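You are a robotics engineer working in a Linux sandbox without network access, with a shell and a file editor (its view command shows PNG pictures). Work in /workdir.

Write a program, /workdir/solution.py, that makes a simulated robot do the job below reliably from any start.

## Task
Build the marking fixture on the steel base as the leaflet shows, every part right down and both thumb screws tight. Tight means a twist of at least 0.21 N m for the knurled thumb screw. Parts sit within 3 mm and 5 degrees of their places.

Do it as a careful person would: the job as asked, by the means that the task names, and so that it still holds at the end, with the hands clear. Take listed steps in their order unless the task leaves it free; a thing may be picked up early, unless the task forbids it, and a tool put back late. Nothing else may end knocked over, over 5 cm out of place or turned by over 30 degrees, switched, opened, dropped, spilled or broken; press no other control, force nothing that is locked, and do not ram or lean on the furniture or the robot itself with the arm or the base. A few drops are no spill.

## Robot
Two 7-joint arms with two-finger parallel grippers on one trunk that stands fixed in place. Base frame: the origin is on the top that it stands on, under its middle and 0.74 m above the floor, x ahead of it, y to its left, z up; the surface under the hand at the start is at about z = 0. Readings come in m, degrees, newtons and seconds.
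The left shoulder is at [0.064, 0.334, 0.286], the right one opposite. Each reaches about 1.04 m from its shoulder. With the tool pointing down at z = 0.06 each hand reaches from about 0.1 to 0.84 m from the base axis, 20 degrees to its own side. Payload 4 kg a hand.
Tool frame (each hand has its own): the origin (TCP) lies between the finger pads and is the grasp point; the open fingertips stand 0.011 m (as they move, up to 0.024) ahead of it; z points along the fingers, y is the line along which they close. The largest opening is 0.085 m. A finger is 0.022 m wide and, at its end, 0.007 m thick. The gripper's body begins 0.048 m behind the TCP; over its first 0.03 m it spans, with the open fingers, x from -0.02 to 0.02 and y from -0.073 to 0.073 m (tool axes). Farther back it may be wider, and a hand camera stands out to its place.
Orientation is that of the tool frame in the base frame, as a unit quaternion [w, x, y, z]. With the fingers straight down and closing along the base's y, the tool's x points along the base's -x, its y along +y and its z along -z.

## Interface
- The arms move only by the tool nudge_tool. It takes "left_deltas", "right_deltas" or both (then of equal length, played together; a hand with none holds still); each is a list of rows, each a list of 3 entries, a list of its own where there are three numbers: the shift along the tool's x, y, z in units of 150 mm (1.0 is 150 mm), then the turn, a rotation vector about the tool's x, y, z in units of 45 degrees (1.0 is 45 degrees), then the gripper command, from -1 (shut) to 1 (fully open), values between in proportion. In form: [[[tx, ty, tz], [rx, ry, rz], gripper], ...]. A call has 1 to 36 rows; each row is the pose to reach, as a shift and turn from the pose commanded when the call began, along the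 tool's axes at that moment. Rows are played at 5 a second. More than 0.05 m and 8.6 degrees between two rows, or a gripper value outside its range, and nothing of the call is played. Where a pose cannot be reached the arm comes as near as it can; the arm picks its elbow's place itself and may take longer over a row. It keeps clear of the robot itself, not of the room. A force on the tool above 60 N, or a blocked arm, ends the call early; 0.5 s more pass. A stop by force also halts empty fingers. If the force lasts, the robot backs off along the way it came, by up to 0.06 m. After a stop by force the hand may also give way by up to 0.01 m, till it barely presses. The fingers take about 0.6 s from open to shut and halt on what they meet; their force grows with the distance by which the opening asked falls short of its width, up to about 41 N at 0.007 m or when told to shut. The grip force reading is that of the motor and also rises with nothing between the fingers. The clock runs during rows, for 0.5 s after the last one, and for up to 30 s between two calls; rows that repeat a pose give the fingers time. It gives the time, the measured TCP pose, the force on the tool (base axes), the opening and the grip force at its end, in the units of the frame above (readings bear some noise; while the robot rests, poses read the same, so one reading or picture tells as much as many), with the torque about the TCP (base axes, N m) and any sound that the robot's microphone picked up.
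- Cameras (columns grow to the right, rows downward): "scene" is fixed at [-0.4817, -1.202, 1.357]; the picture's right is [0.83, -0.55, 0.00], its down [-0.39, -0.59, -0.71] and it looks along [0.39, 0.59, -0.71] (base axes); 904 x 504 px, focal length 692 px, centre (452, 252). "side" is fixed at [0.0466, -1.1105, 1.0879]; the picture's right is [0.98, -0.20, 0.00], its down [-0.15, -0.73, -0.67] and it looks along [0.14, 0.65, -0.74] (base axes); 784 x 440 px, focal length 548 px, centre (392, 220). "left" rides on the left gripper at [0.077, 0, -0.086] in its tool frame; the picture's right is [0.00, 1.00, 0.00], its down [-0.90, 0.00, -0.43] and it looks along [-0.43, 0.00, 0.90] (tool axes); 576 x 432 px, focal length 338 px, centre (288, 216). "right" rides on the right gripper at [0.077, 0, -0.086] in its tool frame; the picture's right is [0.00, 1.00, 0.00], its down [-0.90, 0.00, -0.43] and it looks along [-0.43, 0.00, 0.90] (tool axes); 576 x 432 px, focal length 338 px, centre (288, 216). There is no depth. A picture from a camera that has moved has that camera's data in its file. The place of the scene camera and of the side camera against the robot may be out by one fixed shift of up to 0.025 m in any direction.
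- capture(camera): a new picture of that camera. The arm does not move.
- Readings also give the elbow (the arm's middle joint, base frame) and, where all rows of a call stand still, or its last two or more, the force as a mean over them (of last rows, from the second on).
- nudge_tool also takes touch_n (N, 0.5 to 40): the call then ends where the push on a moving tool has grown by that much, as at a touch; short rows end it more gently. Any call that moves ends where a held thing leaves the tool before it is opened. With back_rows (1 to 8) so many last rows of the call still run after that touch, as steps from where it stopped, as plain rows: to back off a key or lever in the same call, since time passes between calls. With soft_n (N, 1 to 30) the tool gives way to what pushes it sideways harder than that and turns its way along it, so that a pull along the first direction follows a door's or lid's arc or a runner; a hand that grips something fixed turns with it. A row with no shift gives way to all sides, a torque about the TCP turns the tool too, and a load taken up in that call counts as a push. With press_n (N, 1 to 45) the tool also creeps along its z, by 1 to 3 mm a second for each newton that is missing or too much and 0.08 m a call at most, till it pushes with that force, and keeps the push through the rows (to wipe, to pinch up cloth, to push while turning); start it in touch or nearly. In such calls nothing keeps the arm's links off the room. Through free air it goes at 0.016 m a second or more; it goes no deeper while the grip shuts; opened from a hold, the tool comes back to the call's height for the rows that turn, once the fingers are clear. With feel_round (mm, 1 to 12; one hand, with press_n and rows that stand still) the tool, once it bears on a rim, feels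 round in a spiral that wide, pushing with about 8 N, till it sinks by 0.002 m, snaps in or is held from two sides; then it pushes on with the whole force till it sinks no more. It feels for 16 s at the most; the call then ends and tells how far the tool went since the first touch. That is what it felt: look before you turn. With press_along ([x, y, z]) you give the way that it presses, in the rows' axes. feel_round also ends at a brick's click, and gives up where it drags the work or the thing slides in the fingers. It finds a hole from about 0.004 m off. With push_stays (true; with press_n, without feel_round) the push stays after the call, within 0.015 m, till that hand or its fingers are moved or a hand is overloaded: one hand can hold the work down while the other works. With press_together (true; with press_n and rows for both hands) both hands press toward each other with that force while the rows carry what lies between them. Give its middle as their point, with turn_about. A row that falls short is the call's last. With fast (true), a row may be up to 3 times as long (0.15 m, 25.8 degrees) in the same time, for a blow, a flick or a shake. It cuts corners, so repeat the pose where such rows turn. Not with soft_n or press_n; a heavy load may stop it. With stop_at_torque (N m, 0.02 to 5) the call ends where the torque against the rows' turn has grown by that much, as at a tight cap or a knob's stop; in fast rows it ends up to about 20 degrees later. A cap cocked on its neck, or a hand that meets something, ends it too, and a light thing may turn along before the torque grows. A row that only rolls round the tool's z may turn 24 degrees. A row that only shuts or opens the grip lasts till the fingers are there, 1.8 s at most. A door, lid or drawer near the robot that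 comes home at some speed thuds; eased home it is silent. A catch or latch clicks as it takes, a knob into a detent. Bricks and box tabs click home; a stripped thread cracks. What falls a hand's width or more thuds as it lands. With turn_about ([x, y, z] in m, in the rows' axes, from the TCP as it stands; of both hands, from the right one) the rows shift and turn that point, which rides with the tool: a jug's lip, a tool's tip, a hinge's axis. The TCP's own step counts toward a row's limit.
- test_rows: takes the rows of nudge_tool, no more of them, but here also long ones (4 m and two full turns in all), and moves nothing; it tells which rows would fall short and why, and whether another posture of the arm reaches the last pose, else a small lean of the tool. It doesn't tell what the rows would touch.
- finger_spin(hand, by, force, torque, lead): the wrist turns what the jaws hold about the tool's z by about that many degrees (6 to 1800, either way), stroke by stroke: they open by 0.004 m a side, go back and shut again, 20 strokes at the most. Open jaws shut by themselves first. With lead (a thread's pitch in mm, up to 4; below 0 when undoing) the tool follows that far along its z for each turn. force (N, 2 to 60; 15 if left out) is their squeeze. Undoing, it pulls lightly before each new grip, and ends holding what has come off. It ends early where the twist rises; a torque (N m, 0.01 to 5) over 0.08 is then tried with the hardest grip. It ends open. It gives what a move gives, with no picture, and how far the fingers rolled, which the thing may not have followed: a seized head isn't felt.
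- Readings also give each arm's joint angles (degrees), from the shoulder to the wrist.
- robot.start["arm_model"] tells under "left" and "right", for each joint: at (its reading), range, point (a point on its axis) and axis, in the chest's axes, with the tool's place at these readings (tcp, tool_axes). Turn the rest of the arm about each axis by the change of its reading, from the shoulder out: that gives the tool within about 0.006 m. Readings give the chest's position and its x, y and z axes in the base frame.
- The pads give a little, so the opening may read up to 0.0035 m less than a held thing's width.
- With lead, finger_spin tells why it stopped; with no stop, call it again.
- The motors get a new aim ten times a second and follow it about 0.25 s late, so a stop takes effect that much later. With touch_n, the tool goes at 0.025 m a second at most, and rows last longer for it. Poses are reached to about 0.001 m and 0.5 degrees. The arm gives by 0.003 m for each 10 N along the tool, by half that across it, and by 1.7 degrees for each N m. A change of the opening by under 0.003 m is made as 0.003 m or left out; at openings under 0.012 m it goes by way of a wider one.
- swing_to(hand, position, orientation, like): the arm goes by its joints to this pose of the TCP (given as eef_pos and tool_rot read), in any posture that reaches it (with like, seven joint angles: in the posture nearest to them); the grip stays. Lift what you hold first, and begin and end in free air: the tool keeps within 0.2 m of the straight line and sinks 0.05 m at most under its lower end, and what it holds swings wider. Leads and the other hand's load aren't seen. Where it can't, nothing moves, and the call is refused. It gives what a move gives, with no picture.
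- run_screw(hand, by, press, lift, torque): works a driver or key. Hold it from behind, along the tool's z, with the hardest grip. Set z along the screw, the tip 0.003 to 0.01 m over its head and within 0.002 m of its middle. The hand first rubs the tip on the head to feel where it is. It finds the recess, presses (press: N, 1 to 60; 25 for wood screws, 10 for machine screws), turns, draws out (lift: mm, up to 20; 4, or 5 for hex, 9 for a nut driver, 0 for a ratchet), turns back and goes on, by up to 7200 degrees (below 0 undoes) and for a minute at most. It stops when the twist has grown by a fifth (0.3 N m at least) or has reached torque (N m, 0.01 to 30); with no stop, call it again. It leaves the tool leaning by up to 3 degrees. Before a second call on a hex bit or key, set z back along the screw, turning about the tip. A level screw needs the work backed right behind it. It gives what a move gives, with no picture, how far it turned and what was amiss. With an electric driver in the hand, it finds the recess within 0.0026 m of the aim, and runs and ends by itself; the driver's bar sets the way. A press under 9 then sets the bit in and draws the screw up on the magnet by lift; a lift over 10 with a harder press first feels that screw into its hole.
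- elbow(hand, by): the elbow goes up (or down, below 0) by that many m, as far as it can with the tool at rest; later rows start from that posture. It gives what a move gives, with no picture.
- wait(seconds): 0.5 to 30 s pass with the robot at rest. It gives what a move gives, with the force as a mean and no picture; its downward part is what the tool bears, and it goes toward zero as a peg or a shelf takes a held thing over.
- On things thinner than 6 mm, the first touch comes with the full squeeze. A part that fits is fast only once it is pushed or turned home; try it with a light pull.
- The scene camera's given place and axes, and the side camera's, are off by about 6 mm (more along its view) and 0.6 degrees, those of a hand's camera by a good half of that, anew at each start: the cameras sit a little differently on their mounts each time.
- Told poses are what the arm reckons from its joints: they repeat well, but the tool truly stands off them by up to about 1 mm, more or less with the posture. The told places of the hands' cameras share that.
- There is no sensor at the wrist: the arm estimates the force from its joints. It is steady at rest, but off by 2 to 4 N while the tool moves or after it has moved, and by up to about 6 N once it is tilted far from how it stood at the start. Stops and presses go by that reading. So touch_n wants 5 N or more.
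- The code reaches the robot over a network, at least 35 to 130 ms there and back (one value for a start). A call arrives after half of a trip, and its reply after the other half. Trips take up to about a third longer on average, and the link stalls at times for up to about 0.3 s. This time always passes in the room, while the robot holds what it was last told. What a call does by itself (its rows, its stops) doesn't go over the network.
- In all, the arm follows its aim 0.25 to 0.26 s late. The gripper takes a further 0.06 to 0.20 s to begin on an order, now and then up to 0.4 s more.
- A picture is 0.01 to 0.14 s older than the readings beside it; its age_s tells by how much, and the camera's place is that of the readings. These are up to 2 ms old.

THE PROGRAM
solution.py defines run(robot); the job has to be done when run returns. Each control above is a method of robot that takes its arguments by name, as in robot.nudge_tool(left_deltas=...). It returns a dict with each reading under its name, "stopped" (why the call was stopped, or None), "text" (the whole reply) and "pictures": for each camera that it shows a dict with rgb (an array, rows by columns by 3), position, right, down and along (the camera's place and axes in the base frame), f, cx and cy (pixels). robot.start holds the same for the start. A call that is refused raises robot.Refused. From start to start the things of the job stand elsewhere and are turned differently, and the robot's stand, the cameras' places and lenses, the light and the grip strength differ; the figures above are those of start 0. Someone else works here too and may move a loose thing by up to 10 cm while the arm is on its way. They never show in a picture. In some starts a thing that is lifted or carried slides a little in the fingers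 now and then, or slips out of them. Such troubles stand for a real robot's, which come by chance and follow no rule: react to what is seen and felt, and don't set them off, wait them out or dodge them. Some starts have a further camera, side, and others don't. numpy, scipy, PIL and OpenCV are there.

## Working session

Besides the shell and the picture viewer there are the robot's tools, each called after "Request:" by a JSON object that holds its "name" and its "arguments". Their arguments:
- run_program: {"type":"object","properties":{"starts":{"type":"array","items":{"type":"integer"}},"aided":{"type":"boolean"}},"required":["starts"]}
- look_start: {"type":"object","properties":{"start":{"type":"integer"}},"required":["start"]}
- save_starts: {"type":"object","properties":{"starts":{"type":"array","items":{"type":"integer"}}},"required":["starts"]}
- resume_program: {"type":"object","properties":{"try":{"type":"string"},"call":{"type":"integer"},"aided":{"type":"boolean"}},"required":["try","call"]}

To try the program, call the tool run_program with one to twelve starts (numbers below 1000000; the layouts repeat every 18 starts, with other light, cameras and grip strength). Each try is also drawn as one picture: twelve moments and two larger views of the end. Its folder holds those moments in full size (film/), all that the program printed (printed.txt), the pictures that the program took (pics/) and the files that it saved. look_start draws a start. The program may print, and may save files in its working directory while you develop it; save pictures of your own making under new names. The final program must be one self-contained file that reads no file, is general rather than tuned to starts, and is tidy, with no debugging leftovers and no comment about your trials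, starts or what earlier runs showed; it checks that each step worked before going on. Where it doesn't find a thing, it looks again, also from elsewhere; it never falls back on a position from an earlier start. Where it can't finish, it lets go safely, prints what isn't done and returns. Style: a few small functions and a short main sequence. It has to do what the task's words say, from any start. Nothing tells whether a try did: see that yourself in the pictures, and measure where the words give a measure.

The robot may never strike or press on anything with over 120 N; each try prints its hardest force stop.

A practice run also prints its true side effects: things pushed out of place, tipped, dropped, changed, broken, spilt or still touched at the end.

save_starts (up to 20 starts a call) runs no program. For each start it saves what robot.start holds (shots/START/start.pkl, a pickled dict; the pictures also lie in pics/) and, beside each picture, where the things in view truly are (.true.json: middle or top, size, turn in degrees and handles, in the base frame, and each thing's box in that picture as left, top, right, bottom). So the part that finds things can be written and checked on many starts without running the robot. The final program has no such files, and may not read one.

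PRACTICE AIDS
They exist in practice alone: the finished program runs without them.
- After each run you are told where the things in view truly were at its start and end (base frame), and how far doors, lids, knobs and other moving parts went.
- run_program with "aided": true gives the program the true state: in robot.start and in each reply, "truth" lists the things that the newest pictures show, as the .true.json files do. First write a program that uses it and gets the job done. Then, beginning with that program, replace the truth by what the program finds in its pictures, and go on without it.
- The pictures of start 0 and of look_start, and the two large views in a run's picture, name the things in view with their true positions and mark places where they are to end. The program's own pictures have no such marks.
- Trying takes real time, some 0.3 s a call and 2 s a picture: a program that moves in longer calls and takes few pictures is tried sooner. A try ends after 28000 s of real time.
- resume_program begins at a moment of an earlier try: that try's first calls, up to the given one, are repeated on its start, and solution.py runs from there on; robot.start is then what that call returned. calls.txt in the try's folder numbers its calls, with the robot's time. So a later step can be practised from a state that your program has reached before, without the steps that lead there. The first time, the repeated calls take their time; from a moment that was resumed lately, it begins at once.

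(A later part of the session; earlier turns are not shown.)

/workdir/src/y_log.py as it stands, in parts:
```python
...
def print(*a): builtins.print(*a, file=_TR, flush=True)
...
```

Request:
{"name": "run_program", "arguments": {"starts": [137,144,151,155,162,169,180,187,138,139,140,141]}}

```text
start 137: the program ran to its end; ended at 2148 s after 653 calls; force stops 0; side effects: none; picture: runs/051_start137/film.png
truly, at the start (base frame, m): blue nest plate middle [0.338, 0.167, 0.017], turned 2.0 degrees; dowel pin middle [0.142, -0.341, 0.015], turned -116.0 degrees; grooved post middle [0.404, -0.479, 0.046], turned -109.0 degrees; dowel pin middle [0.431, -0.251, 0.015], turned 126.0 degrees; grooved post middle [0.384, -0.536, 0.046], turned 71.0 degrees; round spigot middle [0.04, 0.199, 0.011], turned -144.0 degrees; brass stop pin middle [0.102, 0.26, 0.019], turned -59.0 degrees; round spigot middle [0.561, 0.252, 0.011], turned -158.0 degrees; brass stop pin middle [0.362, 0.349, 0.019], turned 167.0 degrees; round spigot middle [0.375, 0.03, 0.011], turned -168.0 degrees; brass stop pin middle [0.35, 0.407, 0.019], turned -114.0 degrees; orange beam shield middle [0.301, -0.333, 0.049], turned -92.0 degrees; knurled thumb screw middle [0.471, -0.336, 0.014], turned 167.0 degrees; knurled thumb screw middle [0.486, -0.469, 0.014], turned 170.0 degrees; plate rest middle [0.338, 0.167, 0.006], turned -88.0 degrees; spigot block middle [0.327, 0.277, 0.008], turned -90.0 degrees
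truly, at the end (base frame, m): blue nest plate middle [0.214, -0.105, 0.023], turned -90.0 degrees; dowel pin middle [0.2, -0.213, 0.018], turned -40.0 degrees; grooved post middle [0.287, -0.225, 0.046], turned 90.0 degrees; dowel pin middle [0.2, 0.003, 0.018], turned -169.0 degrees; grooved post middle [0.287, 0.015, 0.046], turned -90.0 degrees; round spigot middle [0.214, -0.104, 0.029], turned 55.0 degrees; brass stop pin middle [0.234, -0.063, 0.037], turned -8.0 degrees; round spigot middle [0.215, -0.174, 0.029], turned 18.0 degrees; brass stop pin middle [0.234, -0.134, 0.037], turned -3.0 degrees; round spigot middle [0.214, -0.035, 0.029], turned -136.0 degrees; brass stop pin middle [0.235, -0.203, 0.037], turned -146.0 degrees; orange beam shield middle [0.287, -0.104, 0.073], turned 0.0 degrees; knurled thumb screw middle [0.214, -0.24, 0.032], turned 55.0 degrees; knurled thumb screw middle [0.214, 0.03, 0.032], turned 36.0 degrees
END [t2148 v122 cpu174] [] ['aside dowel', 'LEAN the right tool went since the first touch: [-0.0008, 0.0001,', 'LEAN the left tool went since the first touch: [0.0007, -0.0001, ', 'LEAN the left tool went since the first touch: [0.0017, 0.0007, -', 'aside screw', 'LEAN the right tool went since the first touch: [-0.0004, -0.0002', 'aside screw', 'LEAN the right tool went since the first touch: [0.0, -0.0001, -0', 'LEAN the right tool went since the first touch: [0.0006, -0.0007,', 'LEAN the right tool went since the first touch: [0.0007, 0.002, -', 'LEAN the left tool went since the first touch: [0.0018, 0.0017, -', 'LEAN the right tool went since the first touch: [0.0002, 0.0001, ', 'LEAN the left tool went since the first touch: [0.0005, -0.0001, ', 'LEAN the left tool went since the first touch: [0.0023, 0.0012, -', 'LEAN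 the right tool went since the first touch: [-0.0003, 0.0009,', 'LEAN the right tool went since the first touch: [-0.0025, -0.0001', 'LEAN the right tool went since the first touch: [0.0026, 0.0006, '] near 137

start 144: the program ran to its end; ended at 2212 s after 668 calls; force stops 0; side effects: none; picture: runs/051_start144/film.png
truly, at the start (base frame, m): blue nest plate middle [0.277, 0.09, 0.017], turned 0.0 degrees; dowel pin middle [0.377, -0.485, 0.015], turned 65.0 degrees; grooved post middle [0.326, -0.48, 0.046], turned -97.0 degrees; dowel pin middle [0.411, -0.445, 0.015], turned 156.0 degrees; grooved post middle [0.319, -0.54, 0.046], turned 83.0 degrees; round spigot middle [0.525, 0.17, 0.011], turned 135.0 degrees; brass stop pin middle [0.233, 0.045, 0.016], turned 46.0 degrees; round spigot middle [0.025, 0.191, 0.011], turned 48.0 degrees; brass stop pin middle [0.396, 0.002, 0.019], turned -173.0 degrees; round spigot middle [0.226, 0.387, 0.011], turned 27.0 degrees; brass stop pin middle [0.057, 0.067, 0.019], turned 24.0 degrees; orange beam shield middle [0.272, -0.391, 0.049], turned -90.0 degrees; knurled thumb screw middle [0.445, -0.578, 0.014], turned -154.0 degrees; knurled thumb screw middle [0.223, -0.646, 0.014], turned 79.0 degrees; fixture leaflet middle [0.598, -0.145, 0.133], turned -90.0 degrees; shield rest middle [0.272, -0.391, 0.01], turned -90.0 degrees
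truly, at the end (base frame, m): blue nest plate middle [0.163, -0.155, 0.023], turned -90.0 degrees; dowel pin middle [0.15, -0.047, 0.018], turned 101.0 degrees; grooved post middle [0.237, -0.275, 0.046], turned 90.0 degrees; dowel pin middle [0.15, -0.263, 0.018], turned -79.0 degrees; grooved post middle [0.237, -0.035, 0.046], turned -90.0 degrees; round spigot middle [0.164, -0.084, 0.029], turned -2.0 degrees; brass stop pin middle [0.183, -0.114, 0.037], turned 130.0 degrees; round spigot middle [0.163, -0.155, 0.029], turned 152.0 degrees; brass stop pin middle [0.183, -0.183, 0.037], turned -23.0 degrees; round spigot middle [0.163, -0.224, 0.029], turned -108.0 degrees; brass stop pin middle [0.184, -0.253, 0.037], turned -141.0 degrees; orange beam shield middle [0.237, -0.154, 0.073], turned 0.0 degrees; knurled thumb screw middle [0.164, -0.29, 0.032], turned 135.0 degrees; knurled thumb screw middle [0.164, -0.02, 0.032], turned 48.0 degrees
END [t2212 v123 cpu221] [] ['LEAN the right tool went since the first touch: [0.0018, 0.0002, ', 'LEAN the right tool went since the first touch: [-0.0017, -0.0001', 'LEAN the left tool went since the first touch: [-0.0008, 0.0015, ', 'LEAN the right tool went since the first touch: [-0.0005, -0.0007', 'aside screw', 'LEAN the right tool went since the first touch: [0.0, -0.0001, 0.', 'LEAN the left tool went since the first touch: [0.0001, 0.0029, -', 'LEAN the right tool went since the first touch: [-0.0008, 0.0004,', 'aside spigot', 'LEAN the left tool went since the first touch: [-0.0005, 0.0019, ', 'LEAN the right tool went since the first touch: [0.0015, -0.0012,', 'LEAN the left tool went since the first touch: [-0.0018, 0.0025, ', 'LEAN the left tool went since the first touch: [-0.0006, 0.0032, ', 'LEAN the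 right tool went since the first touch: [0.0017, 0.001, 0', 'LEAN the right tool went since the first touch: [-0.0019, -0.0003', 'LEAN the right tool went since the first touch: [-0.0035, 0.0001,'] near 92

start 151: the program ran to its end; ended at 1948 s after 614 calls; force stops 0; side effects: none; picture: runs/051_start151/film.png
truly, at the start (base frame, m): blue nest plate middle [0.405, 0.07, 0.017], turned -2.0 degrees; dowel pin middle [0.454, -0.402, 0.015], turned -147.0 degrees; grooved post middle [0.385, -0.464, 0.046], turned -85.0 degrees; dowel pin middle [0.397, -0.61, 0.015], turned -48.0 degrees; grooved post middle [0.39, -0.524, 0.046], turned 95.0 degrees; round spigot middle [0.092, 0.216, 0.011], turned 136.0 degrees; brass stop pin middle [0.106, 0.01, 0.019], turned 178.0 degrees; round spigot middle [0.462, -0.102, 0.011], turned -134.0 degrees; brass stop pin middle [0.431, 0.136, 0.019], turned -65.0 degrees; round spigot middle [0.322, 0.35, 0.011], turned -20.0 degrees; brass stop pin middle [0.403, -0.047, 0.019], turned -115.0 degrees; orange beam shield middle [0.303, -0.384, 0.049], turned -96.0 degrees; knurled thumb screw middle [0.473, -0.538, 0.014], turned 50.0 degrees; knurled thumb screw middle [0.569, -0.521, 0.014], turned 20.0 degrees; fixture leaflet middle [0.642, -0.228, 0.133], turned -96.0 degrees; plate rest middle [0.405, 0.07, 0.006], turned -92.0 degrees
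truly, at the end (base frame, m): blue nest plate middle [0.263, -0.154, 0.023], turned -90.0 degrees; dowel pin middle [0.25, -0.263, 0.018], turned -79.0 degrees; grooved post middle [0.337, -0.275, 0.046], turned 90.0 degrees; dowel pin middle [0.25, -0.047, 0.018], turned 34.0 degrees; grooved post middle [0.337, -0.035, 0.046], turned -90.0 degrees; round spigot middle [0.263, -0.154, 0.029], turned -176.0 degrees; brass stop pin middle [0.283, -0.183, 0.037], turned -61.0 degrees; round spigot middle [0.263, -0.084, 0.029], turned 93.0 degrees; brass stop pin middle [0.283, -0.254, 0.037], turned -94.0 degrees; round spigot middle [0.263, -0.224, 0.029], turned 33.0 degrees; brass stop pin middle [0.283, -0.113, 0.037], turned -54.0 degrees; orange beam shield middle [0.337, -0.156, 0.073], turned 0.0 degrees; knurled thumb screw middle [0.264, -0.02, 0.032], turned 133.0 degrees; knurled thumb screw middle [0.264, -0.29, 0.032], turned 128.0 degrees
END [t1948 v121 cpu177] [] ['LEAN the right tool went since the first touch: [0.0007, -0.0008,', 'LEAN the right tool went since the first touch: [0.0004, -0.0008,', 'LEAN the left tool went since the first touch: [-0.0021, -0.0009,', 'LEAN the right tool went since the first touch: [-0.0004, -0.0002', 'LEAN the right tool went since the first touch: [-0.0001, 0.0, -0', 'LEAN the right tool went since the first touch: [-0.0005, 0.0003,', 'LEAN the right tool went since the first touch: [-0.0008, 0.0008,', 'LEAN the left tool went since the first touch: [-0.0005, 0.0007, ', 'LEAN the right tool went since the first touch: [-0.0016, 0.0001,', 'LEAN the right tool went since the first touch: [0.0019, -0.0009,', 'LEAN the left tool went since the first touch: [-0.0006, 0.0, -0.', 'LEAN the right tool went since the first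 touch: [0.0002, 0.001, 0', 'LEAN the right tool went since the first touch: [-0.0012, 0.002, ', 'LEAN the right tool went since the first touch: [-0.0009, -0.0023'] near 106

start 155: the program ran to its end; ended at 2415 s after 756 calls; force stops 0; side effects: none; picture: runs/051_start155/film.png
truly, at the start (base frame, m): blue nest plate middle [0.338, 0.167, 0.017], turned 2.0 degrees; dowel pin middle [0.142, -0.341, 0.015], turned -116.0 degrees; grooved post middle [0.404, -0.479, 0.046], turned -109.0 degrees; dowel pin middle [0.431, -0.251, 0.015], turned 126.0 degrees; grooved post middle [0.384, -0.536, 0.046], turned 71.0 degrees; round spigot middle [0.04, 0.199, 0.011], turned -144.0 degrees; brass stop pin middle [0.102, 0.26, 0.019], turned -59.0 degrees; round spigot middle [0.561, 0.252, 0.011], turned -158.0 degrees; brass stop pin middle [0.362, 0.349, 0.019], turned 167.0 degrees; round spigot middle [0.375, 0.03, 0.011], turned -168.0 degrees; brass stop pin middle [0.35, 0.407, 0.019], turned -114.0 degrees; orange beam shield middle [0.301, -0.333, 0.049], turned -92.0 degrees; knurled thumb screw middle [0.471, -0.336, 0.014], turned 167.0 degrees; knurled thumb screw middle [0.486, -0.469, 0.014], turned 170.0 degrees; fixture leaflet middle [0.618, -0.157, 0.133], turned -92.0 degrees; plate rest middle [0.338, 0.167, 0.006], turned -88.0 degrees
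truly, at the end (base frame, m): blue nest plate middle [0.215, -0.105, 0.023], turned -90.0 degrees; dowel pin middle [0.2, 0.003, 0.018], turned -33.0 degrees; grooved post middle [0.287, -0.225, 0.046], turned 90.0 degrees; dowel pin middle [0.2, -0.213, 0.018], turned 34.0 degrees; grooved post middle [0.287, 0.015, 0.046], turned -90.0 degrees; round spigot middle [0.214, -0.106, 0.029], turned -11.0 degrees; brass stop pin middle [0.234, -0.065, 0.037], turned 153.0 degrees; round spigot middle [0.214, -0.175, 0.029], turned 94.0 degrees; brass stop pin middle [0.234, -0.134, 0.037], turned -45.0 degrees; round spigot middle [0.214, -0.036, 0.029], turned 102.0 degrees; brass stop pin middle [0.234, -0.205, 0.037], turned -145.0 degrees; orange beam shield middle [0.287, -0.106, 0.073], turned 0.0 degrees; knurled thumb screw middle [0.214, -0.24, 0.032], turned 56.0 degrees; knurled thumb screw middle [0.214, 0.03, 0.032], turned 24.0 degrees
END [t2415 v145 cpu205] [] ['aside dowel', 'LEAN the right tool went since the first touch: [-0.001, -0.0003,', 'LEAN the left tool went since the first touch: [0.0013, -0.0015, ', 'LEAN the left tool went since the first touch: [0.0015, 0.001, -0', 'aside screw', 'LEAN the right tool went since the first touch: [0.0004, -0.0001,', 'aside screw', 'LEAN the right tool went since the first touch: [0.0001, 0.0002, ', 'LEAN the right tool went since the first touch: [-0.0001, -0.0007', 'LEAN the right tool went since the first touch: [-0.0003, -0.0006', 'LEAN the left tool went since the first touch: [0.0001, -0.0001, ', 'aside pin', 'aside pin', 'LEAN the left tool went since the first touch: [0.0009, 0.0007, -', 'LEAN the left tool went since the first touch: [0.0024, -0.0017, ', 'LEAN the left tool went since the first touch: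 [0.0003, 0.0017, -', 'LEAN the right tool went since the first touch: [-0.0015, 0.0009,', 'LEAN the right tool went since the first touch: [-0.0021, 0.0006,', 'LEAN the right tool went since the first touch: [-0.0019, -0.0006'] near 133

start 162: the program ran to its end; ended at 2311 s after 685 calls; force stops 0; side effects: none; picture: runs/051_start162/film.png
truly, at the start (base frame, m): blue nest plate middle [0.277, 0.09, 0.017], turned 0.0 degrees; dowel pin middle [0.377, -0.485, 0.015], turned 65.0 degrees; grooved post middle [0.326, -0.48, 0.046], turned -97.0 degrees; dowel pin middle [0.411, -0.445, 0.015], turned 156.0 degrees; grooved post middle [0.319, -0.54, 0.046], turned 83.0 degrees; round spigot middle [0.525, 0.17, 0.011], turned 135.0 degrees; brass stop pin middle [0.233, 0.045, 0.016], turned 46.0 degrees; round spigot middle [0.025, 0.191, 0.011], turned 48.0 degrees; brass stop pin middle [0.396, 0.002, 0.019], turned -173.0 degrees; round spigot middle [0.226, 0.387, 0.011], turned 27.0 degrees; orange beam shield middle [0.272, -0.391, 0.049], turned -90.0 degrees; knurled thumb screw middle [0.445, -0.578, 0.014], turned -154.0 degrees; knurled thumb screw middle [0.223, -0.646, 0.014], turned 79.0 degrees; plate rest middle [0.277, 0.09, 0.006], turned -90.0 degrees; fixture leaflet middle [0.598, -0.145, 0.133], turned -90.0 degrees; shield rest middle [0.272, -0.391, 0.01], turned -90.0 degrees
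truly, at the end (base frame, m): blue nest plate middle [0.164, -0.155, 0.023], turned -90.0 degrees; dowel pin middle [0.15, -0.047, 0.018], turned 178.0 degrees; grooved post middle [0.237, -0.275, 0.046], turned 90.0 degrees; dowel pin middle [0.15, -0.263, 0.018], turned -119.0 degrees; grooved post middle [0.237, -0.035, 0.046], turned -90.0 degrees; round spigot middle [0.164, -0.085, 0.029], turned 45.0 degrees; brass stop pin middle [0.184, -0.114, 0.037], turned 128.0 degrees; round spigot middle [0.164, -0.155, 0.029], turned -147.0 degrees; brass stop pin middle [0.184, -0.184, 0.037], turned -159.0 degrees; round spigot middle [0.164, -0.225, 0.029], turned 18.0 degrees; brass stop pin middle [0.185, -0.254, 0.037], turned -127.0 degrees; orange beam shield middle [0.237, -0.154, 0.073], turned 0.0 degrees; knurled thumb screw middle [0.164, -0.29, 0.032], turned 99.0 degrees; knurled thumb screw middle [0.164, -0.02, 0.032], turned 50.0 degrees
END [t2311 v126 cpu237] [] ['LEAN the right tool went since the first touch: [-0.001, -0.0006,', 'LEAN the right tool went since the first touch: [-0.001, 0.0001, ', 'LEAN the left tool went since the first touch: [0.0004, -0.0013, ', 'LEAN the right tool went since the first touch: [-0.0001, 0.0, -0', 'aside screw', 'LEAN the right tool went since the first touch: [0.0, 0.0003, -0.', 'LEAN the left tool went since the first touch: [0.001, 0.0003, -0', 'LEAN the right tool went since the first touch: [-0.0013, -0.0005', 'aside spigot', 'LEAN the left tool went since the first touch: [0.0, 0.0003, -0.0', 'aside pin', 'LEAN the right tool went since the first touch: [-0.0014, 0.0008,', 'LEAN the left tool went since the first touch: [0.0026, -0.0038, ', 'LEAN the left tool went since the first touch: [0.0012, 0.0006,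 -', 'LEAN the right tool went since the first touch: [0.002, 0.0015, -', 'LEAN the right tool went since the first touch: [-0.0001, 0.0001,', 'LEAN the right tool went since the first touch: [0.0038, 0.0007, '] near 107

start 169: the program ran to its end; ended at 2054 s after 647 calls; force stops 0; side effects: none; picture: runs/051_start169/film.png
truly, at the start (base frame, m): blue nest plate middle [0.405, 0.07, 0.017], turned -2.0 degrees; dowel pin middle [0.454, -0.402, 0.015], turned -147.0 degrees; grooved post middle [0.385, -0.464, 0.046], turned -85.0 degrees; dowel pin middle [0.396, -0.61, 0.015], turned -48.0 degrees; grooved post middle [0.39, -0.524, 0.046], turned 95.0 degrees; round spigot middle [0.092, 0.216, 0.011], turned 136.0 degrees; brass stop pin middle [0.106, 0.01, 0.019], turned 178.0 degrees; round spigot middle [0.462, -0.102, 0.011], turned -134.0 degrees; brass stop pin middle [0.431, 0.136, 0.019], turned -65.0 degrees; round spigot middle [0.322, 0.35, 0.011], turned -20.0 degrees; brass stop pin middle [0.403, -0.047, 0.019], turned -115.0 degrees; orange beam shield middle [0.303, -0.384, 0.049], turned -96.0 degrees; knurled thumb screw middle [0.473, -0.538, 0.014], turned 50.0 degrees; knurled thumb screw middle [0.568, -0.521, 0.014], turned 20.0 degrees; screw block middle [0.307, -0.501, 0.008], turned -85.0 degrees; shield rest middle [0.303, -0.384, 0.01], turned -96.0 degrees
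truly, at the end (base frame, m): blue nest plate middle [0.264, -0.155, 0.023], turned -90.0 degrees; dowel pin middle [0.25, -0.263, 0.018], turned -72.0 degrees; grooved post middle [0.337, -0.035, 0.046], turned -90.0 degrees; dowel pin middle [0.25, -0.047, 0.018], turned 56.0 degrees; grooved post middle [0.337, -0.275, 0.046], turned 90.0 degrees; round spigot middle [0.264, -0.154, 0.029], turned -151.0 degrees; brass stop pin middle [0.284, -0.184, 0.037], turned -60.0 degrees; round spigot middle [0.263, -0.084, 0.029], turned -163.0 degrees; brass stop pin middle [0.285, -0.254, 0.037], turned -34.0 degrees; round spigot middle [0.264, -0.224, 0.029], turned 54.0 degrees; brass stop pin middle [0.284, -0.114, 0.037], turned -89.0 degrees; orange beam shield middle [0.337, -0.156, 0.073], turned 180.0 degrees; knurled thumb screw middle [0.264, -0.02, 0.032], turned 146.0 degrees; knurled thumb screw middle [0.264, -0.29, 0.032], turned 135.0 degrees
END [t2054 v125 cpu174] [] ['LEAN the right tool went since the first touch: [0.0011, 0.0007, ', 'LEAN the right tool went since the first touch: [-0.001, 0.0006, ', 'LEAN the left tool went since the first touch: [-0.0001, 0.0014, ', 'LEAN the right tool went since the first touch: [0.0, -0.0007, -0', 'LEAN the right tool went since the first touch: [-0.0001, 0.0, 0.', 'LEAN the right tool went since the first touch: [-0.0005, 0.0001,', 'LEAN the right tool went since the first touch: [-0.0003, 0.0006,', 'LEAN the left tool went since the first touch: [0.0008, -0.0006, ', 'LEAN the left tool went since the first touch: [-0.0009, 0.0009, ', 'LEAN the right tool went since the first touch: [-0.0029, 0.0007,', 'LEAN the right tool went since the first touch: [-0.0021, -0.0002', 'LEAN the left tool went since the first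 touch: [-0.0023, -0.0021,', 'LEAN the right tool went since the first touch: [-0.0001, 0.0014,', 'LEAN the right tool went since the first touch: [-0.0001, 0.0006,', 'LEAN the right tool went since the first touch: [0.0009, -0.0015,'] near 103

start 180: the program ran to its end; ended at 2571 s after 786 calls; force stops 0; side effects: none; picture: runs/051_start180/film.png
truly, at the start (base frame, m): blue nest plate middle [0.277, 0.09, 0.017], turned 0.0 degrees; dowel pin middle [0.377, -0.485, 0.015], turned 65.0 degrees; grooved post middle [0.326, -0.48, 0.046], turned -97.0 degrees; dowel pin middle [0.411, -0.445, 0.015], turned 156.0 degrees; grooved post middle [0.319, -0.54, 0.046], turned 83.0 degrees; round spigot middle [0.525, 0.17, 0.011], turned 135.0 degrees; brass stop pin middle [0.233, 0.045, 0.016], turned 46.0 degrees; round spigot middle [0.025, 0.191, 0.011], turned 48.0 degrees; brass stop pin middle [0.396, 0.002, 0.019], turned -173.0 degrees; brass stop pin middle [0.057, 0.067, 0.019], turned 24.0 degrees; orange beam shield middle [0.272, -0.391, 0.049], turned -90.0 degrees; knurled thumb screw middle [0.445, -0.578, 0.014], turned -154.0 degrees; knurled thumb screw middle [0.223, -0.646, 0.014], turned 79.0 degrees; fixture leaflet middle [0.598, -0.145, 0.133], turned -90.0 degrees; shield rest middle [0.272, -0.391, 0.01], turned -90.0 degrees; screw block middle [0.243, -0.501, 0.008], turned -97.0 degrees
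truly, at the end (base frame, m): blue nest plate middle [0.163, -0.155, 0.023], turned -90.0 degrees; dowel pin middle [0.15, -0.263, 0.018], turned -56.0 degrees; grooved post middle [0.237, -0.275, 0.046], turned 90.0 degrees; dowel pin middle [0.15, -0.047, 0.018], turned 111.0 degrees; grooved post middle [0.237, -0.035, 0.046], turned -90.0 degrees; round spigot middle [0.163, -0.085, 0.029], turned -119.0 degrees; brass stop pin middle [0.183, -0.115, 0.037], turned 163.0 degrees; round spigot middle [0.163, -0.156, 0.029], turned -113.0 degrees; brass stop pin middle [0.183, -0.184, 0.037], turned -113.0 degrees; round spigot middle [0.163, -0.226, 0.029], turned 20.0 degrees; brass stop pin middle [0.183, -0.254, 0.037], turned -140.0 degrees; orange beam shield middle [0.237, -0.156, 0.073], turned 0.0 degrees; knurled thumb screw middle [0.164, -0.29, 0.032], turned 88.0 degrees; knurled thumb screw middle [0.164, -0.02, 0.032], turned 157.0 degrees
truly, parts that move: brown mailer left inner wall turns from 90 (shut) to 0 (open) degrees: 0 at the start, 0 to 0 on the way, 0 at the end
END [t2571 v147 cpu295] [] ['LEAN the right tool went since the first touch: [-0.0012, -0.0003', 'aside dowel', 'LEAN the left tool went since the first touch: [0.0, 0.0017, -0.0', 'LEAN the left tool went since the first touch: [-0.0017, -0.0011,', 'LEAN the right tool went since the first touch: [0.0, -0.0002, 0.', 'aside screw', 'LEAN the right tool went since the first touch: [0.0, 0.0, -0.000', 'LEAN the left tool went since the first touch: [-0.0009, 0.0, 0.0', 'LEAN the right tool went since the first touch: [-0.0001, -0.0001', 'aside spigot', 'LEAN the left tool went since the first touch: [-0.0007, 0.0007, ', 'aside pin', 'LEAN the right tool went since the first touch: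 [-0.0019, -0.0011', 'LEAN the left tool went since the first touch: [-0.0025, 0.0006, ', 'LEAN the left tool went since the first touch: [-0.0024, 0.0003, ', 'LEAN the right tool went since the first touch: [0.001, -0.0015, ', 'LEAN the right tool went since the first touch: [-0.0018, 0.0009,', 'LEAN the right tool went since the first touch: [0.0018, -0.0004,'] near 104

start 187: the program ran to its end; ended at 1944 s after 578 calls; force stops 0; side effects: none; picture: runs/051_start187/film.png
truly, at the start (base frame, m): blue nest plate middle [0.405, 0.07, 0.017], turned -2.0 degrees; dowel pin middle [0.454, -0.402, 0.015], turned -147.0 degrees; grooved post middle [0.385, -0.464, 0.046], turned -85.0 degrees; dowel pin middle [0.396, -0.61, 0.015], turned -48.0 degrees; grooved post middle [0.39, -0.524, 0.046], turned 95.0 degrees; round spigot middle [0.092, 0.216, 0.011], turned 136.0 degrees; brass stop pin middle [0.106, 0.01, 0.019], turned 178.0 degrees; round spigot middle [0.462, -0.102, 0.011], turned -134.0 degrees; brass stop pin middle [0.431, 0.136, 0.019], turned -65.0 degrees; round spigot middle [0.322, 0.35, 0.011], turned -20.0 degrees; brass stop pin middle [0.403, -0.047, 0.019], turned -115.0 degrees; orange beam shield middle [0.303, -0.384, 0.049], turned -96.0 degrees; knurled thumb screw middle [0.473, -0.538, 0.014], turned 50.0 degrees; knurled thumb screw middle [0.568, -0.521, 0.014], turned 20.0 degrees; plate rest middle [0.405, 0.07, 0.006], turned -92.0 degrees; fixture leaflet middle [0.642, -0.228, 0.133], turned -96.0 degrees
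truly, at the end (base frame, m): blue nest plate middle [0.264, -0.155, 0.023], turned -90.0 degrees; dowel pin middle [0.25, -0.263, 0.018], turned -143.0 degrees; grooved post middle [0.337, -0.275, 0.046], turned 90.0 degrees; dowel pin middle [0.25, -0.047, 0.018], turned -11.0 degrees; grooved post middle [0.337, -0.035, 0.046], turned -90.0 degrees; round spigot middle [0.263, -0.155, 0.029], turned -81.0 degrees; brass stop pin middle [0.284, -0.184, 0.037], turned -56.0 degrees; round spigot middle [0.263, -0.085, 0.029], turned 48.0 degrees; brass stop pin middle [0.284, -0.254, 0.037], turned 159.0 degrees; round spigot middle [0.264, -0.225, 0.029], turned 146.0 degrees; brass stop pin middle [0.284, -0.114, 0.037], turned -115.0 degrees; orange beam shield middle [0.337, -0.154, 0.073], turned 0.0 degrees; knurled thumb screw middle [0.264, -0.02, 0.032], turned 127.0 degrees; knurled thumb screw middle [0.264, -0.29, 0.032], turned -157.0 degrees
END [t1944 v112 cpu162] [] ['LEAN the right tool went since the first touch: [-0.001, 0.0002, ', 'LEAN the right tool went since the first touch: [-0.0021, 0.0003,', 'LEAN the left tool went since the first touch: [-0.0007, -0.0003,', 'LEAN the right tool went since the first touch: [-0.0002, -0.0003', 'LEAN the right tool went since the first touch: [-0.0002, -0.0002', 'LEAN the right tool went since the first touch: [-0.0011, -0.0001', 'LEAN the right tool went since the first touch: [-0.0015, -0.0003', 'LEAN the left tool went since the first touch: [0.0, -0.0004, -0.', 'LEAN the right tool went since the first touch: [0.0, 0.0001, -0.', 'LEAN the right tool went since the first touch: [-0.001, 0.0023, ', 'LEAN the left tool went since the first touch: [-0.0028, -0.0005,', 'LEAN the right tool went since the first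 touch: [0.0005, 0.0006, ', 'LEAN the right tool went since the first touch: [-0.001, 0.0012, ', 'LEAN the right tool went since the first touch: [-0.0014, 0.0009,'] near 105

start 138: the program ran to its end; ended at 2255 s after 725 calls; force stops 0; side effects: none; picture: runs/051_start138/film.png
truly, at the start (base frame, m): blue nest plate middle [0.401, 0.193, 0.017], turned 2.0 degrees; dowel pin middle [0.442, -0.208, 0.015], turned 1.0 degrees; grooved post middle [0.352, -0.394, 0.046], turned -84.0 degrees; dowel pin middle [0.158, -0.123, 0.015], turned -83.0 degrees; grooved post middle [0.359, -0.454, 0.046], turned 96.0 degrees; round spigot middle [0.312, 0.392, 0.012], turned 147.0 degrees; brass stop pin middle [0.134, 0.076, 0.019], turned -71.0 degrees; round spigot middle [0.164, 0.384, 0.011], turned -47.0 degrees; brass stop pin middle [0.578, 0.35, 0.019], turned -51.0 degrees; round spigot middle [0.395, 0.474, 0.011], turned -159.0 degrees; brass stop pin middle [0.46, 0.039, 0.019], turned 47.0 degrees; orange beam shield middle [0.265, -0.286, 0.049], turned -80.0 degrees; knurled thumb screw middle [0.478, -0.428, 0.014], turned 99.0 degrees; knurled thumb screw middle [0.545, -0.449, 0.014], turned 150.0 degrees; plate rest middle [0.401, 0.193, 0.006], turned -88.0 degrees; spigot block middle [0.379, 0.317, 0.008], turned -91.0 degrees
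truly, at the end (base frame, m): blue nest plate middle [0.264, -0.055, 0.023], turned -90.0 degrees; dowel pin middle [0.25, 0.053, 0.018], turned 103.0 degrees; grooved post middle [0.337, -0.175, 0.046], turned 90.0 degrees; dowel pin middle [0.25, -0.163, 0.018], turned -120.0 degrees; grooved post middle [0.337, 0.065, 0.046], turned -90.0 degrees; round spigot middle [0.264, -0.055, 0.029], turned -50.0 degrees; brass stop pin middle [0.284, -0.084, 0.037], turned 64.0 degrees; round spigot middle [0.264, 0.015, 0.029], turned -118.0 degrees; brass stop pin middle [0.283, -0.154, 0.037], turned -89.0 degrees; round spigot middle [0.263, -0.125, 0.029], turned -11.0 degrees; brass stop pin middle [0.284, -0.014, 0.037], turned 137.0 degrees; orange beam shield middle [0.337, -0.056, 0.073], turned 0.0 degrees; knurled thumb screw middle [0.264, -0.19, 0.032], turned 97.0 degrees; knurled thumb screw middle [0.264, 0.08, 0.032], turned 45.0 degrees
END [t2254 v144 cpu212] [] ['LEAN the right tool went since the first touch: [-0.0001, -0.0007', 'aside dowel', 'LEAN the left tool went since the first touch: [0.0001, 0.0004, -', 'LEAN the left tool went since the first touch: [-0.0008, -0.0005,', 'aside screw', 'LEAN the right tool went since the first touch: [0.0002, 0.0, -0.', 'LEAN the right tool went since the first touch: [-0.0001, 0.0002,', 'LEAN the right tool went since the first touch: [-0.0008, -0.0002', 'LEAN the left tool went since the first touch: [-0.0003, 0.0034, ', 'LEAN the left tool went since the first touch: [0.0005, 0.0036, -', 'LEAN the left tool went since the first touch: [-0.0015, 0.0004, ', 'aside pin', 'LEAN the right tool went since the first touch: [-0.0007, -0.0016', 'LEAN the left tool went since the first touch: [-0.0006, 0.0001, ', 'LEAN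 the right tool went since the first touch: [-0.0005, 0.0017,', 'LEAN the right tool went since the first touch: [-0.0023, -0.0003', 'LEAN the right tool went since the first touch: [-0.0014, 0.0001,'] near 98

start 139: the program ran to its end; ended at 2031 s after 615 calls; force stops 0; side effects: none; picture: runs/051_start139/film.png
truly, at the start (base frame, m): blue nest plate middle [0.353, 0.345, 0.017], turned 0.0 degrees; dowel pin middle [0.401, -0.37, 0.015], turned 56.0 degrees; grooved post middle [0.473, -0.231, 0.046], turned -95.0 degrees; dowel pin middle [0.207, -0.361, 0.015], turned 142.0 degrees; grooved post middle [0.468, -0.291, 0.046], turned 85.0 degrees; round spigot middle [0.112, 0.515, 0.011], turned 31.0 degrees; brass stop pin middle [0.363, 0.215, 0.019], turned -37.0 degrees; round spigot middle [0.558, 0.447, 0.011], turned -160.0 degrees; brass stop pin middle [0.339, 0.403, 0.019], turned 33.0 degrees; round spigot middle [0.427, 0.182, 0.011], turned 154.0 degrees; brass stop pin middle [0.486, 0.225, 0.019], turned 156.0 degrees; orange beam shield middle [0.355, -0.134, 0.049], turned -83.0 degrees; knurled thumb screw middle [0.073, -0.172, 0.014], turned -68.0 degrees; knurled thumb screw middle [0.236, -0.3, 0.014], turned 121.0 degrees; fixture leaflet middle [0.632, 0.052, 0.133], turned -86.0 degrees; plate rest middle [0.353, 0.345, 0.006], turned -90.0 degrees
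truly, at the end (base frame, m): blue nest plate middle [0.214, 0.095, 0.023], turned -90.0 degrees; grooved post middle [0.287, -0.025, 0.046], turned 90.0 degrees; dowel pin middle [0.2, -0.013, 0.018], turned -124.0 degrees; grooved post middle [0.287, 0.215, 0.046], turned -90.0 degrees; round spigot middle [0.213, 0.026, 0.029], turned -56.0 degrees; brass stop pin middle [0.234, 0.136, 0.037], turned -157.0 degrees; round spigot middle [0.213, 0.096, 0.029], turned 35.0 degrees; brass stop pin middle [0.234, -0.004, 0.037], turned -162.0 degrees; round spigot middle [0.213, 0.166, 0.029], turned 34.0 degrees; brass stop pin middle [0.233, 0.066, 0.037], turned -174.0 degrees; orange beam shield middle [0.287, 0.095, 0.073], turned 180.0 degrees; knurled thumb screw middle [0.214, -0.04, 0.032], turned 177.0 degrees; knurled thumb screw middle [0.214, 0.23, 0.032], turned -9.0 degrees
truly, parts that move: brown mailer left inner wall turns from 90 (shut) to 0 (open) degrees: 0 at the start, 0 to 0 on the way, 0 at the end
END [t2031 v122 cpu216] [] ['LEAN the right tool went since the first touch: [-0.0008, -0.0014', 'LEAN the left tool went since the first touch: [-0.0002, 0.0032, ', 'LEAN the left tool went since the first touch: [-0.0013, 0.0005, ', 'LEAN the right tool went since the first touch: [-0.0008, 0.0, -0', 'aside screw', 'LEAN the right tool went since the first touch: [-0.0002, 0.0, -0', 'LEAN the right tool went since the first touch: [-0.0011, -0.0004', 'LEAN the left tool went since the first touch: [-0.0028, 0.0017, ', 'LEAN the left tool went since the first touch: [-0.001, 0.0007, 0', 'LEAN the left tool went since the first touch: [-0.0015, 0.002, -', 'LEAN the left tool went since the first touch: [-0.002, 0.0003, -', 'LEAN the left tool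 went since the first touch: [-0.0001, 0.0004, ', 'LEAN the right tool went since the first touch: [0.0014, 0.0005, ', 'LEAN the right tool went since the first touch: [0.0017, 0.0009, ', 'LEAN the right tool went since the first touch: [-0.0002, 0.0008,'] near 168

start 140: the program ran to its end; ended at 2012 s after 638 calls; force stops 0; side effects: none; picture: runs/051_start140/film.png
truly, at the start (base frame, m): blue nest plate middle [0.403, 0.307, 0.017], turned 0.0 degrees; dowel pin middle [0.41, -0.394, 0.015], turned -39.0 degrees; grooved post middle [0.455, -0.274, 0.046], turned -90.0 degrees; dowel pin middle [0.176, -0.167, 0.015], turned -128.0 degrees; grooved post middle [0.455, -0.334, 0.046], turned 90.0 degrees; round spigot middle [0.46, 0.137, 0.011], turned 93.0 degrees; brass stop pin middle [0.235, 0.359, 0.006], turned 117.0 degrees; round spigot middle [0.189, 0.49, 0.011], turned -109.0 degrees; brass stop pin middle [0.548, 0.502, 0.019], turned -123.0 degrees; round spigot middle [0.384, 0.226, 0.011], turned -114.0 degrees; brass stop pin middle [0.642, 0.319, 0.019], turned -46.0 degrees; orange beam shield middle [0.339, -0.193, 0.049], turned -88.0 degrees; knurled thumb screw middle [0.57, -0.351, 0.014], turned 52.0 degrees; knurled thumb screw middle [0.282, -0.42, 0.014], turned 30.0 degrees; plate rest middle [0.403, 0.307, 0.006], turned -90.0 degrees; spigot block middle [0.377, 0.427, 0.008], turned -90.0 degrees
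truly, at the end (base frame, m): blue nest plate middle [0.264, 0.044, 0.023], turned -90.0 degrees; dowel pin middle [0.25, 0.153, 0.018], turned -11.0 degrees; grooved post middle [0.337, -0.075, 0.046], turned 90.0 degrees; dowel pin middle [0.25, -0.063, 0.018], turned 146.0 degrees; grooved post middle [0.337, 0.165, 0.046], turned -90.0 degrees; round spigot middle [0.264, 0.044, 0.029], turned 159.0 degrees; brass stop pin middle [0.284, 0.015, 0.037], turned 117.0 degrees; round spigot middle [0.264, -0.026, 0.029], turned -53.0 degrees; brass stop pin middle [0.284, -0.055, 0.037], turned 33.0 degrees; round spigot middle [0.264, 0.114, 0.029], turned -41.0 degrees; brass stop pin middle [0.284, 0.085, 0.037], turned -120.0 degrees; orange beam shield middle [0.337, 0.044, 0.073], turned -180.0 degrees; knurled thumb screw middle [0.264, 0.18, 0.032], turned 51.0 degrees; knurled thumb screw middle [0.264, -0.09, 0.032], turned -142.0 degrees
END [t2012 v124 cpu219] [] ['LEAN the right tool went since the first touch: [0.0001, -0.0003,', 'LEAN the left tool went since the first touch: [-0.0009, 0.0002, ', 'LEAN the left tool went since the first touch: [-0.0006, -0.0022,', 'aside screw', 'LEAN the right tool went since the first touch: [0.0, -0.0001, -0', 'LEAN the right tool went since the first touch: [-0.0003, 0.0001,', 'LEAN the left tool went since the first touch: [-0.0002, -0.0001,', 'LEAN the left tool went since the first touch: [-0.0004, -0.0004,', 'LEAN the left tool went since the first touch: [-0.0002, 0.0003, ', 'LEAN the left tool went since the first touch: [-0.0004, -0.0015,', 'aside pin', 'aside pin', 'LEAN the left tool went since the first touch: [-0.0015, 0.0001, ', 'LEAN the left tool went since the first touch: [-0.0001, -0.0002,', 'LEAN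 the right tool went since the first touch: [0.0008, 0.0009, ', 'LEAN the right tool went since the first touch: [0.0015, 0.0009, ', 'LEAN the right tool went since the first touch: [-0.0025, -0.0006'] near 116

start 141: the program ran to its end; ended at 10 s after 3 calls; force stops 0; side effects: none; picture: runs/051_start141/film.png
truly, at the start (base frame, m): blue nest plate middle [0.311, 0.349, 0.017], turned 3.0 degrees; dowel pin middle [0.546, -0.197, 0.015], turned 121.0 degrees; grooved post middle [0.393, -0.22, 0.046], turned -80.0 degrees; dowel pin middle [0.399, 0.043, 0.015], turned 91.0 degrees; grooved post middle [0.403, -0.279, 0.046], turned 100.0 degrees; round spigot middle [0.218, 0.598, 0.011], turned 33.0 degrees; brass stop pin middle [0.464, 0.286, 0.019], turned 173.0 degrees; round spigot middle [0.35, 0.618, 0.011], turned 10.0 degrees; brass stop pin middle [0.502, 0.247, 0.019], turned 94.0 degrees; round spigot middle [0.399, 0.155, 0.011], turned -138.0 degrees; brass stop pin middle [0.535, 0.491, 0.019], turned -44.0 degrees; orange beam shield middle [0.338, -0.14, 0.049], turned -92.0 degrees; knurled thumb screw middle [0.314, -0.235, 0.024], turned -80.0 degrees; knurled thumb screw middle [0.449, -0.393, 0.014], turned 57.0 degrees; fixture leaflet middle [0.63, 0.048, 0.133], turned -90.0 degrees; shield rest middle [0.338, -0.14, 0.01], turned -92.0 degrees
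truly, at the end (base frame, m): blue nest plate middle [0.311, 0.349, 0.017], turned 3.0 degrees; dowel pin middle [0.546, -0.197, 0.015], turned 121.0 degrees; grooved post middle [0.393, -0.22, 0.046], turned -80.0 degrees; dowel pin middle [0.399, 0.043, 0.015], turned 91.0 degrees; grooved post middle [0.403, -0.279, 0.046], turned 100.0 degrees; round spigot middle [0.218, 0.598, 0.011], turned 33.0 degrees; brass stop pin middle [0.464, 0.286, 0.019], turned 173.0 degrees; round spigot middle [0.35, 0.618, 0.011], turned 10.0 degrees; brass stop pin middle [0.502, 0.247, 0.019], turned 94.0 degrees; round spigot middle [0.399, 0.155, 0.011], turned -138.0 degrees; brass stop pin middle [0.535, 0.491, 0.019], turned -44.0 degrees; orange beam shield middle [0.338, -0.14, 0.049], turned -92.0 degrees; knurled thumb screw middle [0.314, -0.235, 0.024], turned -80.0 degrees; knurled thumb screw middle [0.449, -0.393, 0.014], turned 57.0 degrees; plate rest middle [0.311, 0.349, 0.006], turned -87.0 degrees; spigot block middle [0.327, 0.478, 0.008], turned -90.0 degrees
END [t10 v0 cpu27] ['CRASH'] [] near 1000
```

```bash
cd /workdir && cat runs/051_start141/trace.txt | cut -c1-200; cat runs/051_start141/calls.txt; echo ----; grep -h "LEAN" runs/051_*/trace.txt | grep -v "since the first touch" | head; grep -h "NEARWALL" runs/051_*/trace.txt | head; echo ----; grep -h "^LINES" runs/051_*/trace.txt | python -c "
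import sys,collections
from collections import Counter
c=Counter()
for l in sys.stdin:
    x=eval(l[6:])
    if x: c+=x
for k,v in c.most_common():
    if 'first touch' not in k: print(v,k)
" | head -30; echo ----; grep -h "STOP" runs/051_*/trace.txt | sed 's/[0-9]\+/N/g' | cut -c1-150 | sort | uniq -c | sort -rn | head -20; grep -c "NOWAY\|CANNOT" runs/051_*/trace.txt
```

```text
Traceback (most recent call last):
  File "solution.py", line 1793, in run
    try: _run(robot)
         ~~~~^^^^^^^
  File "solution.py", line 1673, in run
    bench.survey()
    ~~~~~~~~~~~~^^
  File "solution.py", line 1116, in survey
    base = self.find_base()
  File "solution.py", line 1099, in find_base
    found = find(BASE, 1, views, self.scene(), np.array([0.28, 0]), (0.2, 0.3))
  File "solution.py", line 904, in find
    places = likely_places(kind, stances, grid(middle, reach, stride, Solid() if kind.levels else scene), views, scene)
  File "solution.py", line 864, in likely_places
    return points[np.concatenate(shares).max(1) > 0.3, 0] - heights[0] * UP
           ~~~~~~^^^^^^^^^^^^^^^^^^^^^^^^^^^^^^^^^^^^^^^^
IndexError: boolean index did not match indexed array along axis 1; size of axis is 3290 but size of corresponding boolean axis is 1

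LINES Counter({"left joints allow a turn about the tool's z of: [., -.]": 1, "right joints allow a turn about the tool's z of: [., -.]": 1})
END [t10 v0 cpu27]
1 0.8 s nudge_tool
2 1.9 s nudge_tool
3 9.8 s swing_to
----
----
1452 right joints allow a turn about the tool's z of: [., -.]
911 left joints allow a turn about the tool's z of: [., -.]
58 fingers rolled: .
58 strokes: 
1 right joints allow a turn about the tool's z of: [., .]
----
     22    STOP ['tighten', 'run'] the twist at the wrist rose to the torque asked for
      4    STOP ['line', 'set_down'] stopped in row N (left hand): the force on the tool changed by as much as was asked; the commanded pose now lies on the r
      2    STOP ['line', 'set_down'] stopped in row N (right hand): the force on the tool changed by as much as was asked; the commanded pose now lies on the 
      2    STOP ['<genexpr>', 'travel'] stopped (right hand): the held thing left the tool; the commanded pose is now the measured one
      1    STOP ['line', 'set_in'] stopped in row N (right hand): the held thing left the tool; the commanded pose is now the measured one
      1    STOP ['line', 'set_in'] stopped in row N (left hand): the held thing left the tool; the commanded pose is now the measured one
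      1    STOP ['line', 'rise'] stopped in row N (right hand): the held thing left the tool; the commanded pose is now the measured one
      1    STOP ['line', 'rise'] stopped in row N (left hand): the held thing left the tool; the commanded pose is now the measured one
      1    STOP ['<genexpr>', 'travel'] stopped (left hand): the held thing left the tool; the commanded pose is now the measured one
runs/051_start137/trace.txt:1
runs/051_start138/trace.txt:0
runs/051_start139/trace.txt:1
runs/051_start140/trace.txt:0
runs/051_start141/trace.txt:0
runs/051_start144/trace.txt:0
runs/051_start151/trace.txt:0
runs/051_start155/trace.txt:1
runs/051_start162/trace.txt:0
runs/051_start169/trace.txt:0
runs/051_start180/trace.txt:0
runs/051_start187/trace.txt:0
```

View /workdir/runs/051_start141/film.png

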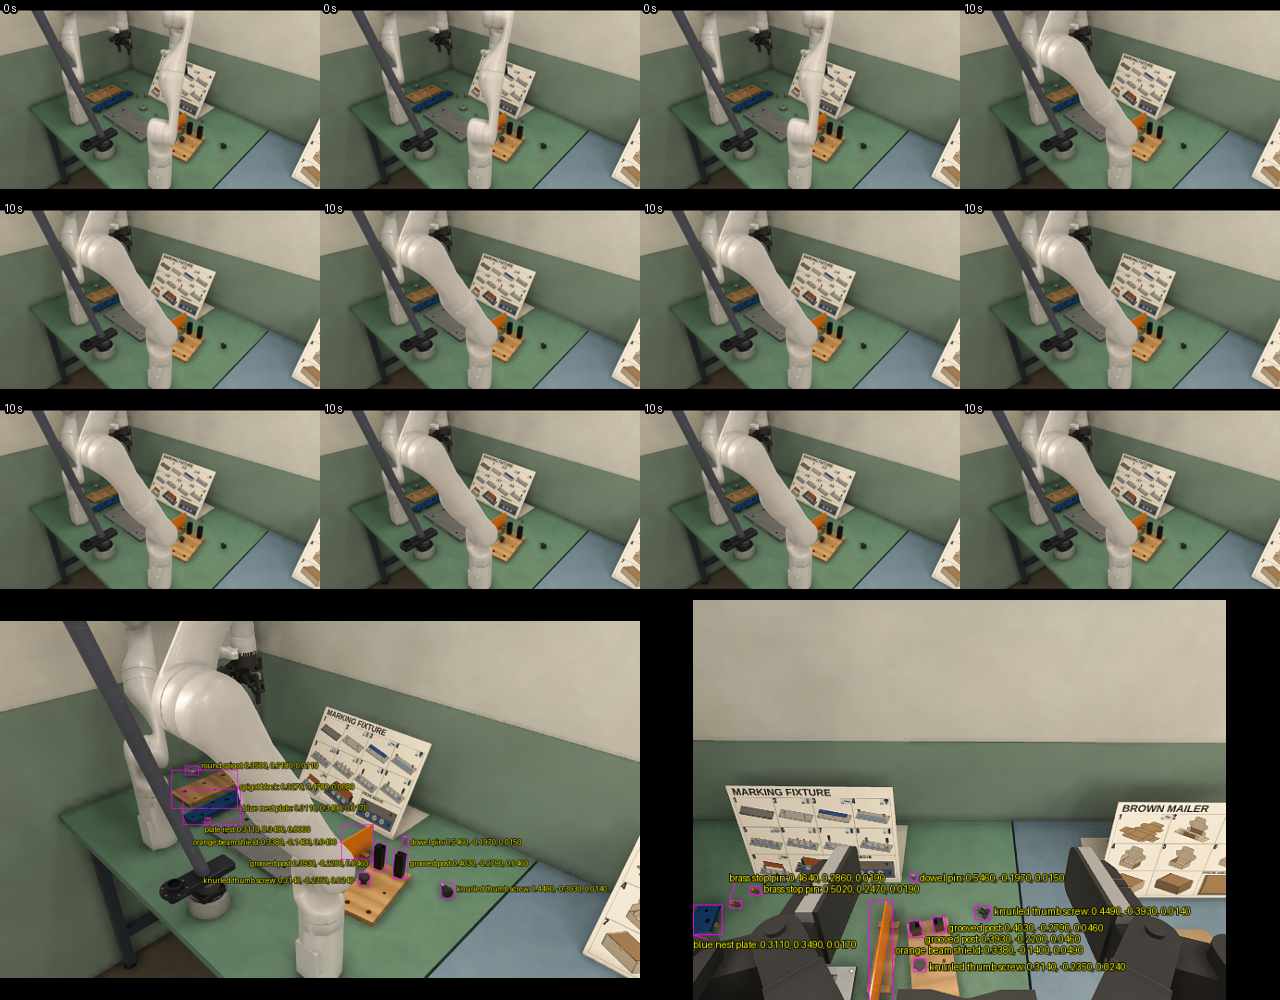

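Request:
{"name": "save_starts", "arguments": {"starts": [141,123,105,87,69,51,33,142,143,145,146,147,148,149,150,152,153,154]}}

```text
shots/141: start.pkl, pics/000_scene.true.json, pics/000_right.true.json, pics/000_left.true.json, pics/000_side.true.json
shots/123: start.pkl, pics/000_scene.true.json, pics/000_right.true.json, pics/000_left.true.json, pics/000_side.true.json
shots/105: start.pkl, pics/000_scene.true.json, pics/000_right.true.json, pics/000_left.true.json, pics/000_side.true.json
shots/87: start.pkl, pics/000_scene.true.json, pics/000_right.true.json, pics/000_left.true.json, pics/000_side.true.json
shots/69: start.pkl, pics/000_scene.true.json, pics/000_right.true.json, pics/000_left.true.json, pics/000_side.true.json
shots/51: start.pkl, pics/000_scene.true.json, pics/000_right.true.json, pics/000_left.true.json, pics/000_side.true.json
shots/33: start.pkl, pics/000_scene.true.json, pics/000_right.true.json, pics/000_left.true.json, pics/000_side.true.json
shots/142: start.pkl, pics/000_scene.true.json, pics/000_right.true.json, pics/000_left.true.json, pics/000_side.true.json
shots/143: start.pkl, pics/000_scene.true.json, pics/000_right.true.json, pics/000_left.true.json, pics/000_side.true.json
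shots/145: start.pkl, pics/000_scene.true.json, pics/000_right.true.json, pics/000_left.true.json, pics/000_side.true.json
shots/146: start.pkl, pics/000_scene.true.json, pics/000_right.true.json, pics/000_left.true.json, pics/000_side.true.json
shots/147: start.pkl, pics/000_scene.true.json, pics/000_right.true.json, pics/000_left.true.json, pics/000_side.true.json
shots/148: start.pkl, pics/000_scene.true.json, pics/000_right.true.json, pics/000_left.true.json, pics/000_side.true.json
shots/149: start.pkl, pics/000_scene.true.json, pics/000_right.true.json, pics/000_left.true.json, pics/000_side.true.json
shots/150: start.pkl, pics/000_scene.true.json, pics/000_right.true.json, pics/000_left.true.json, pics/000_side.true.json
shots/152: start.pkl, pics/000_scene.true.json, pics/000_right.true.json, pics/000_left.true.json, pics/000_side.true.json
shots/153: start.pkl, pics/000_scene.true.json, pics/000_right.true.json, pics/000_left.true.json, pics/000_side.true.json
shots/154: start.pkl, pics/000_scene.true.json, pics/000_right.true.json, pics/000_left.true.json, pics/000_side.true.json
```

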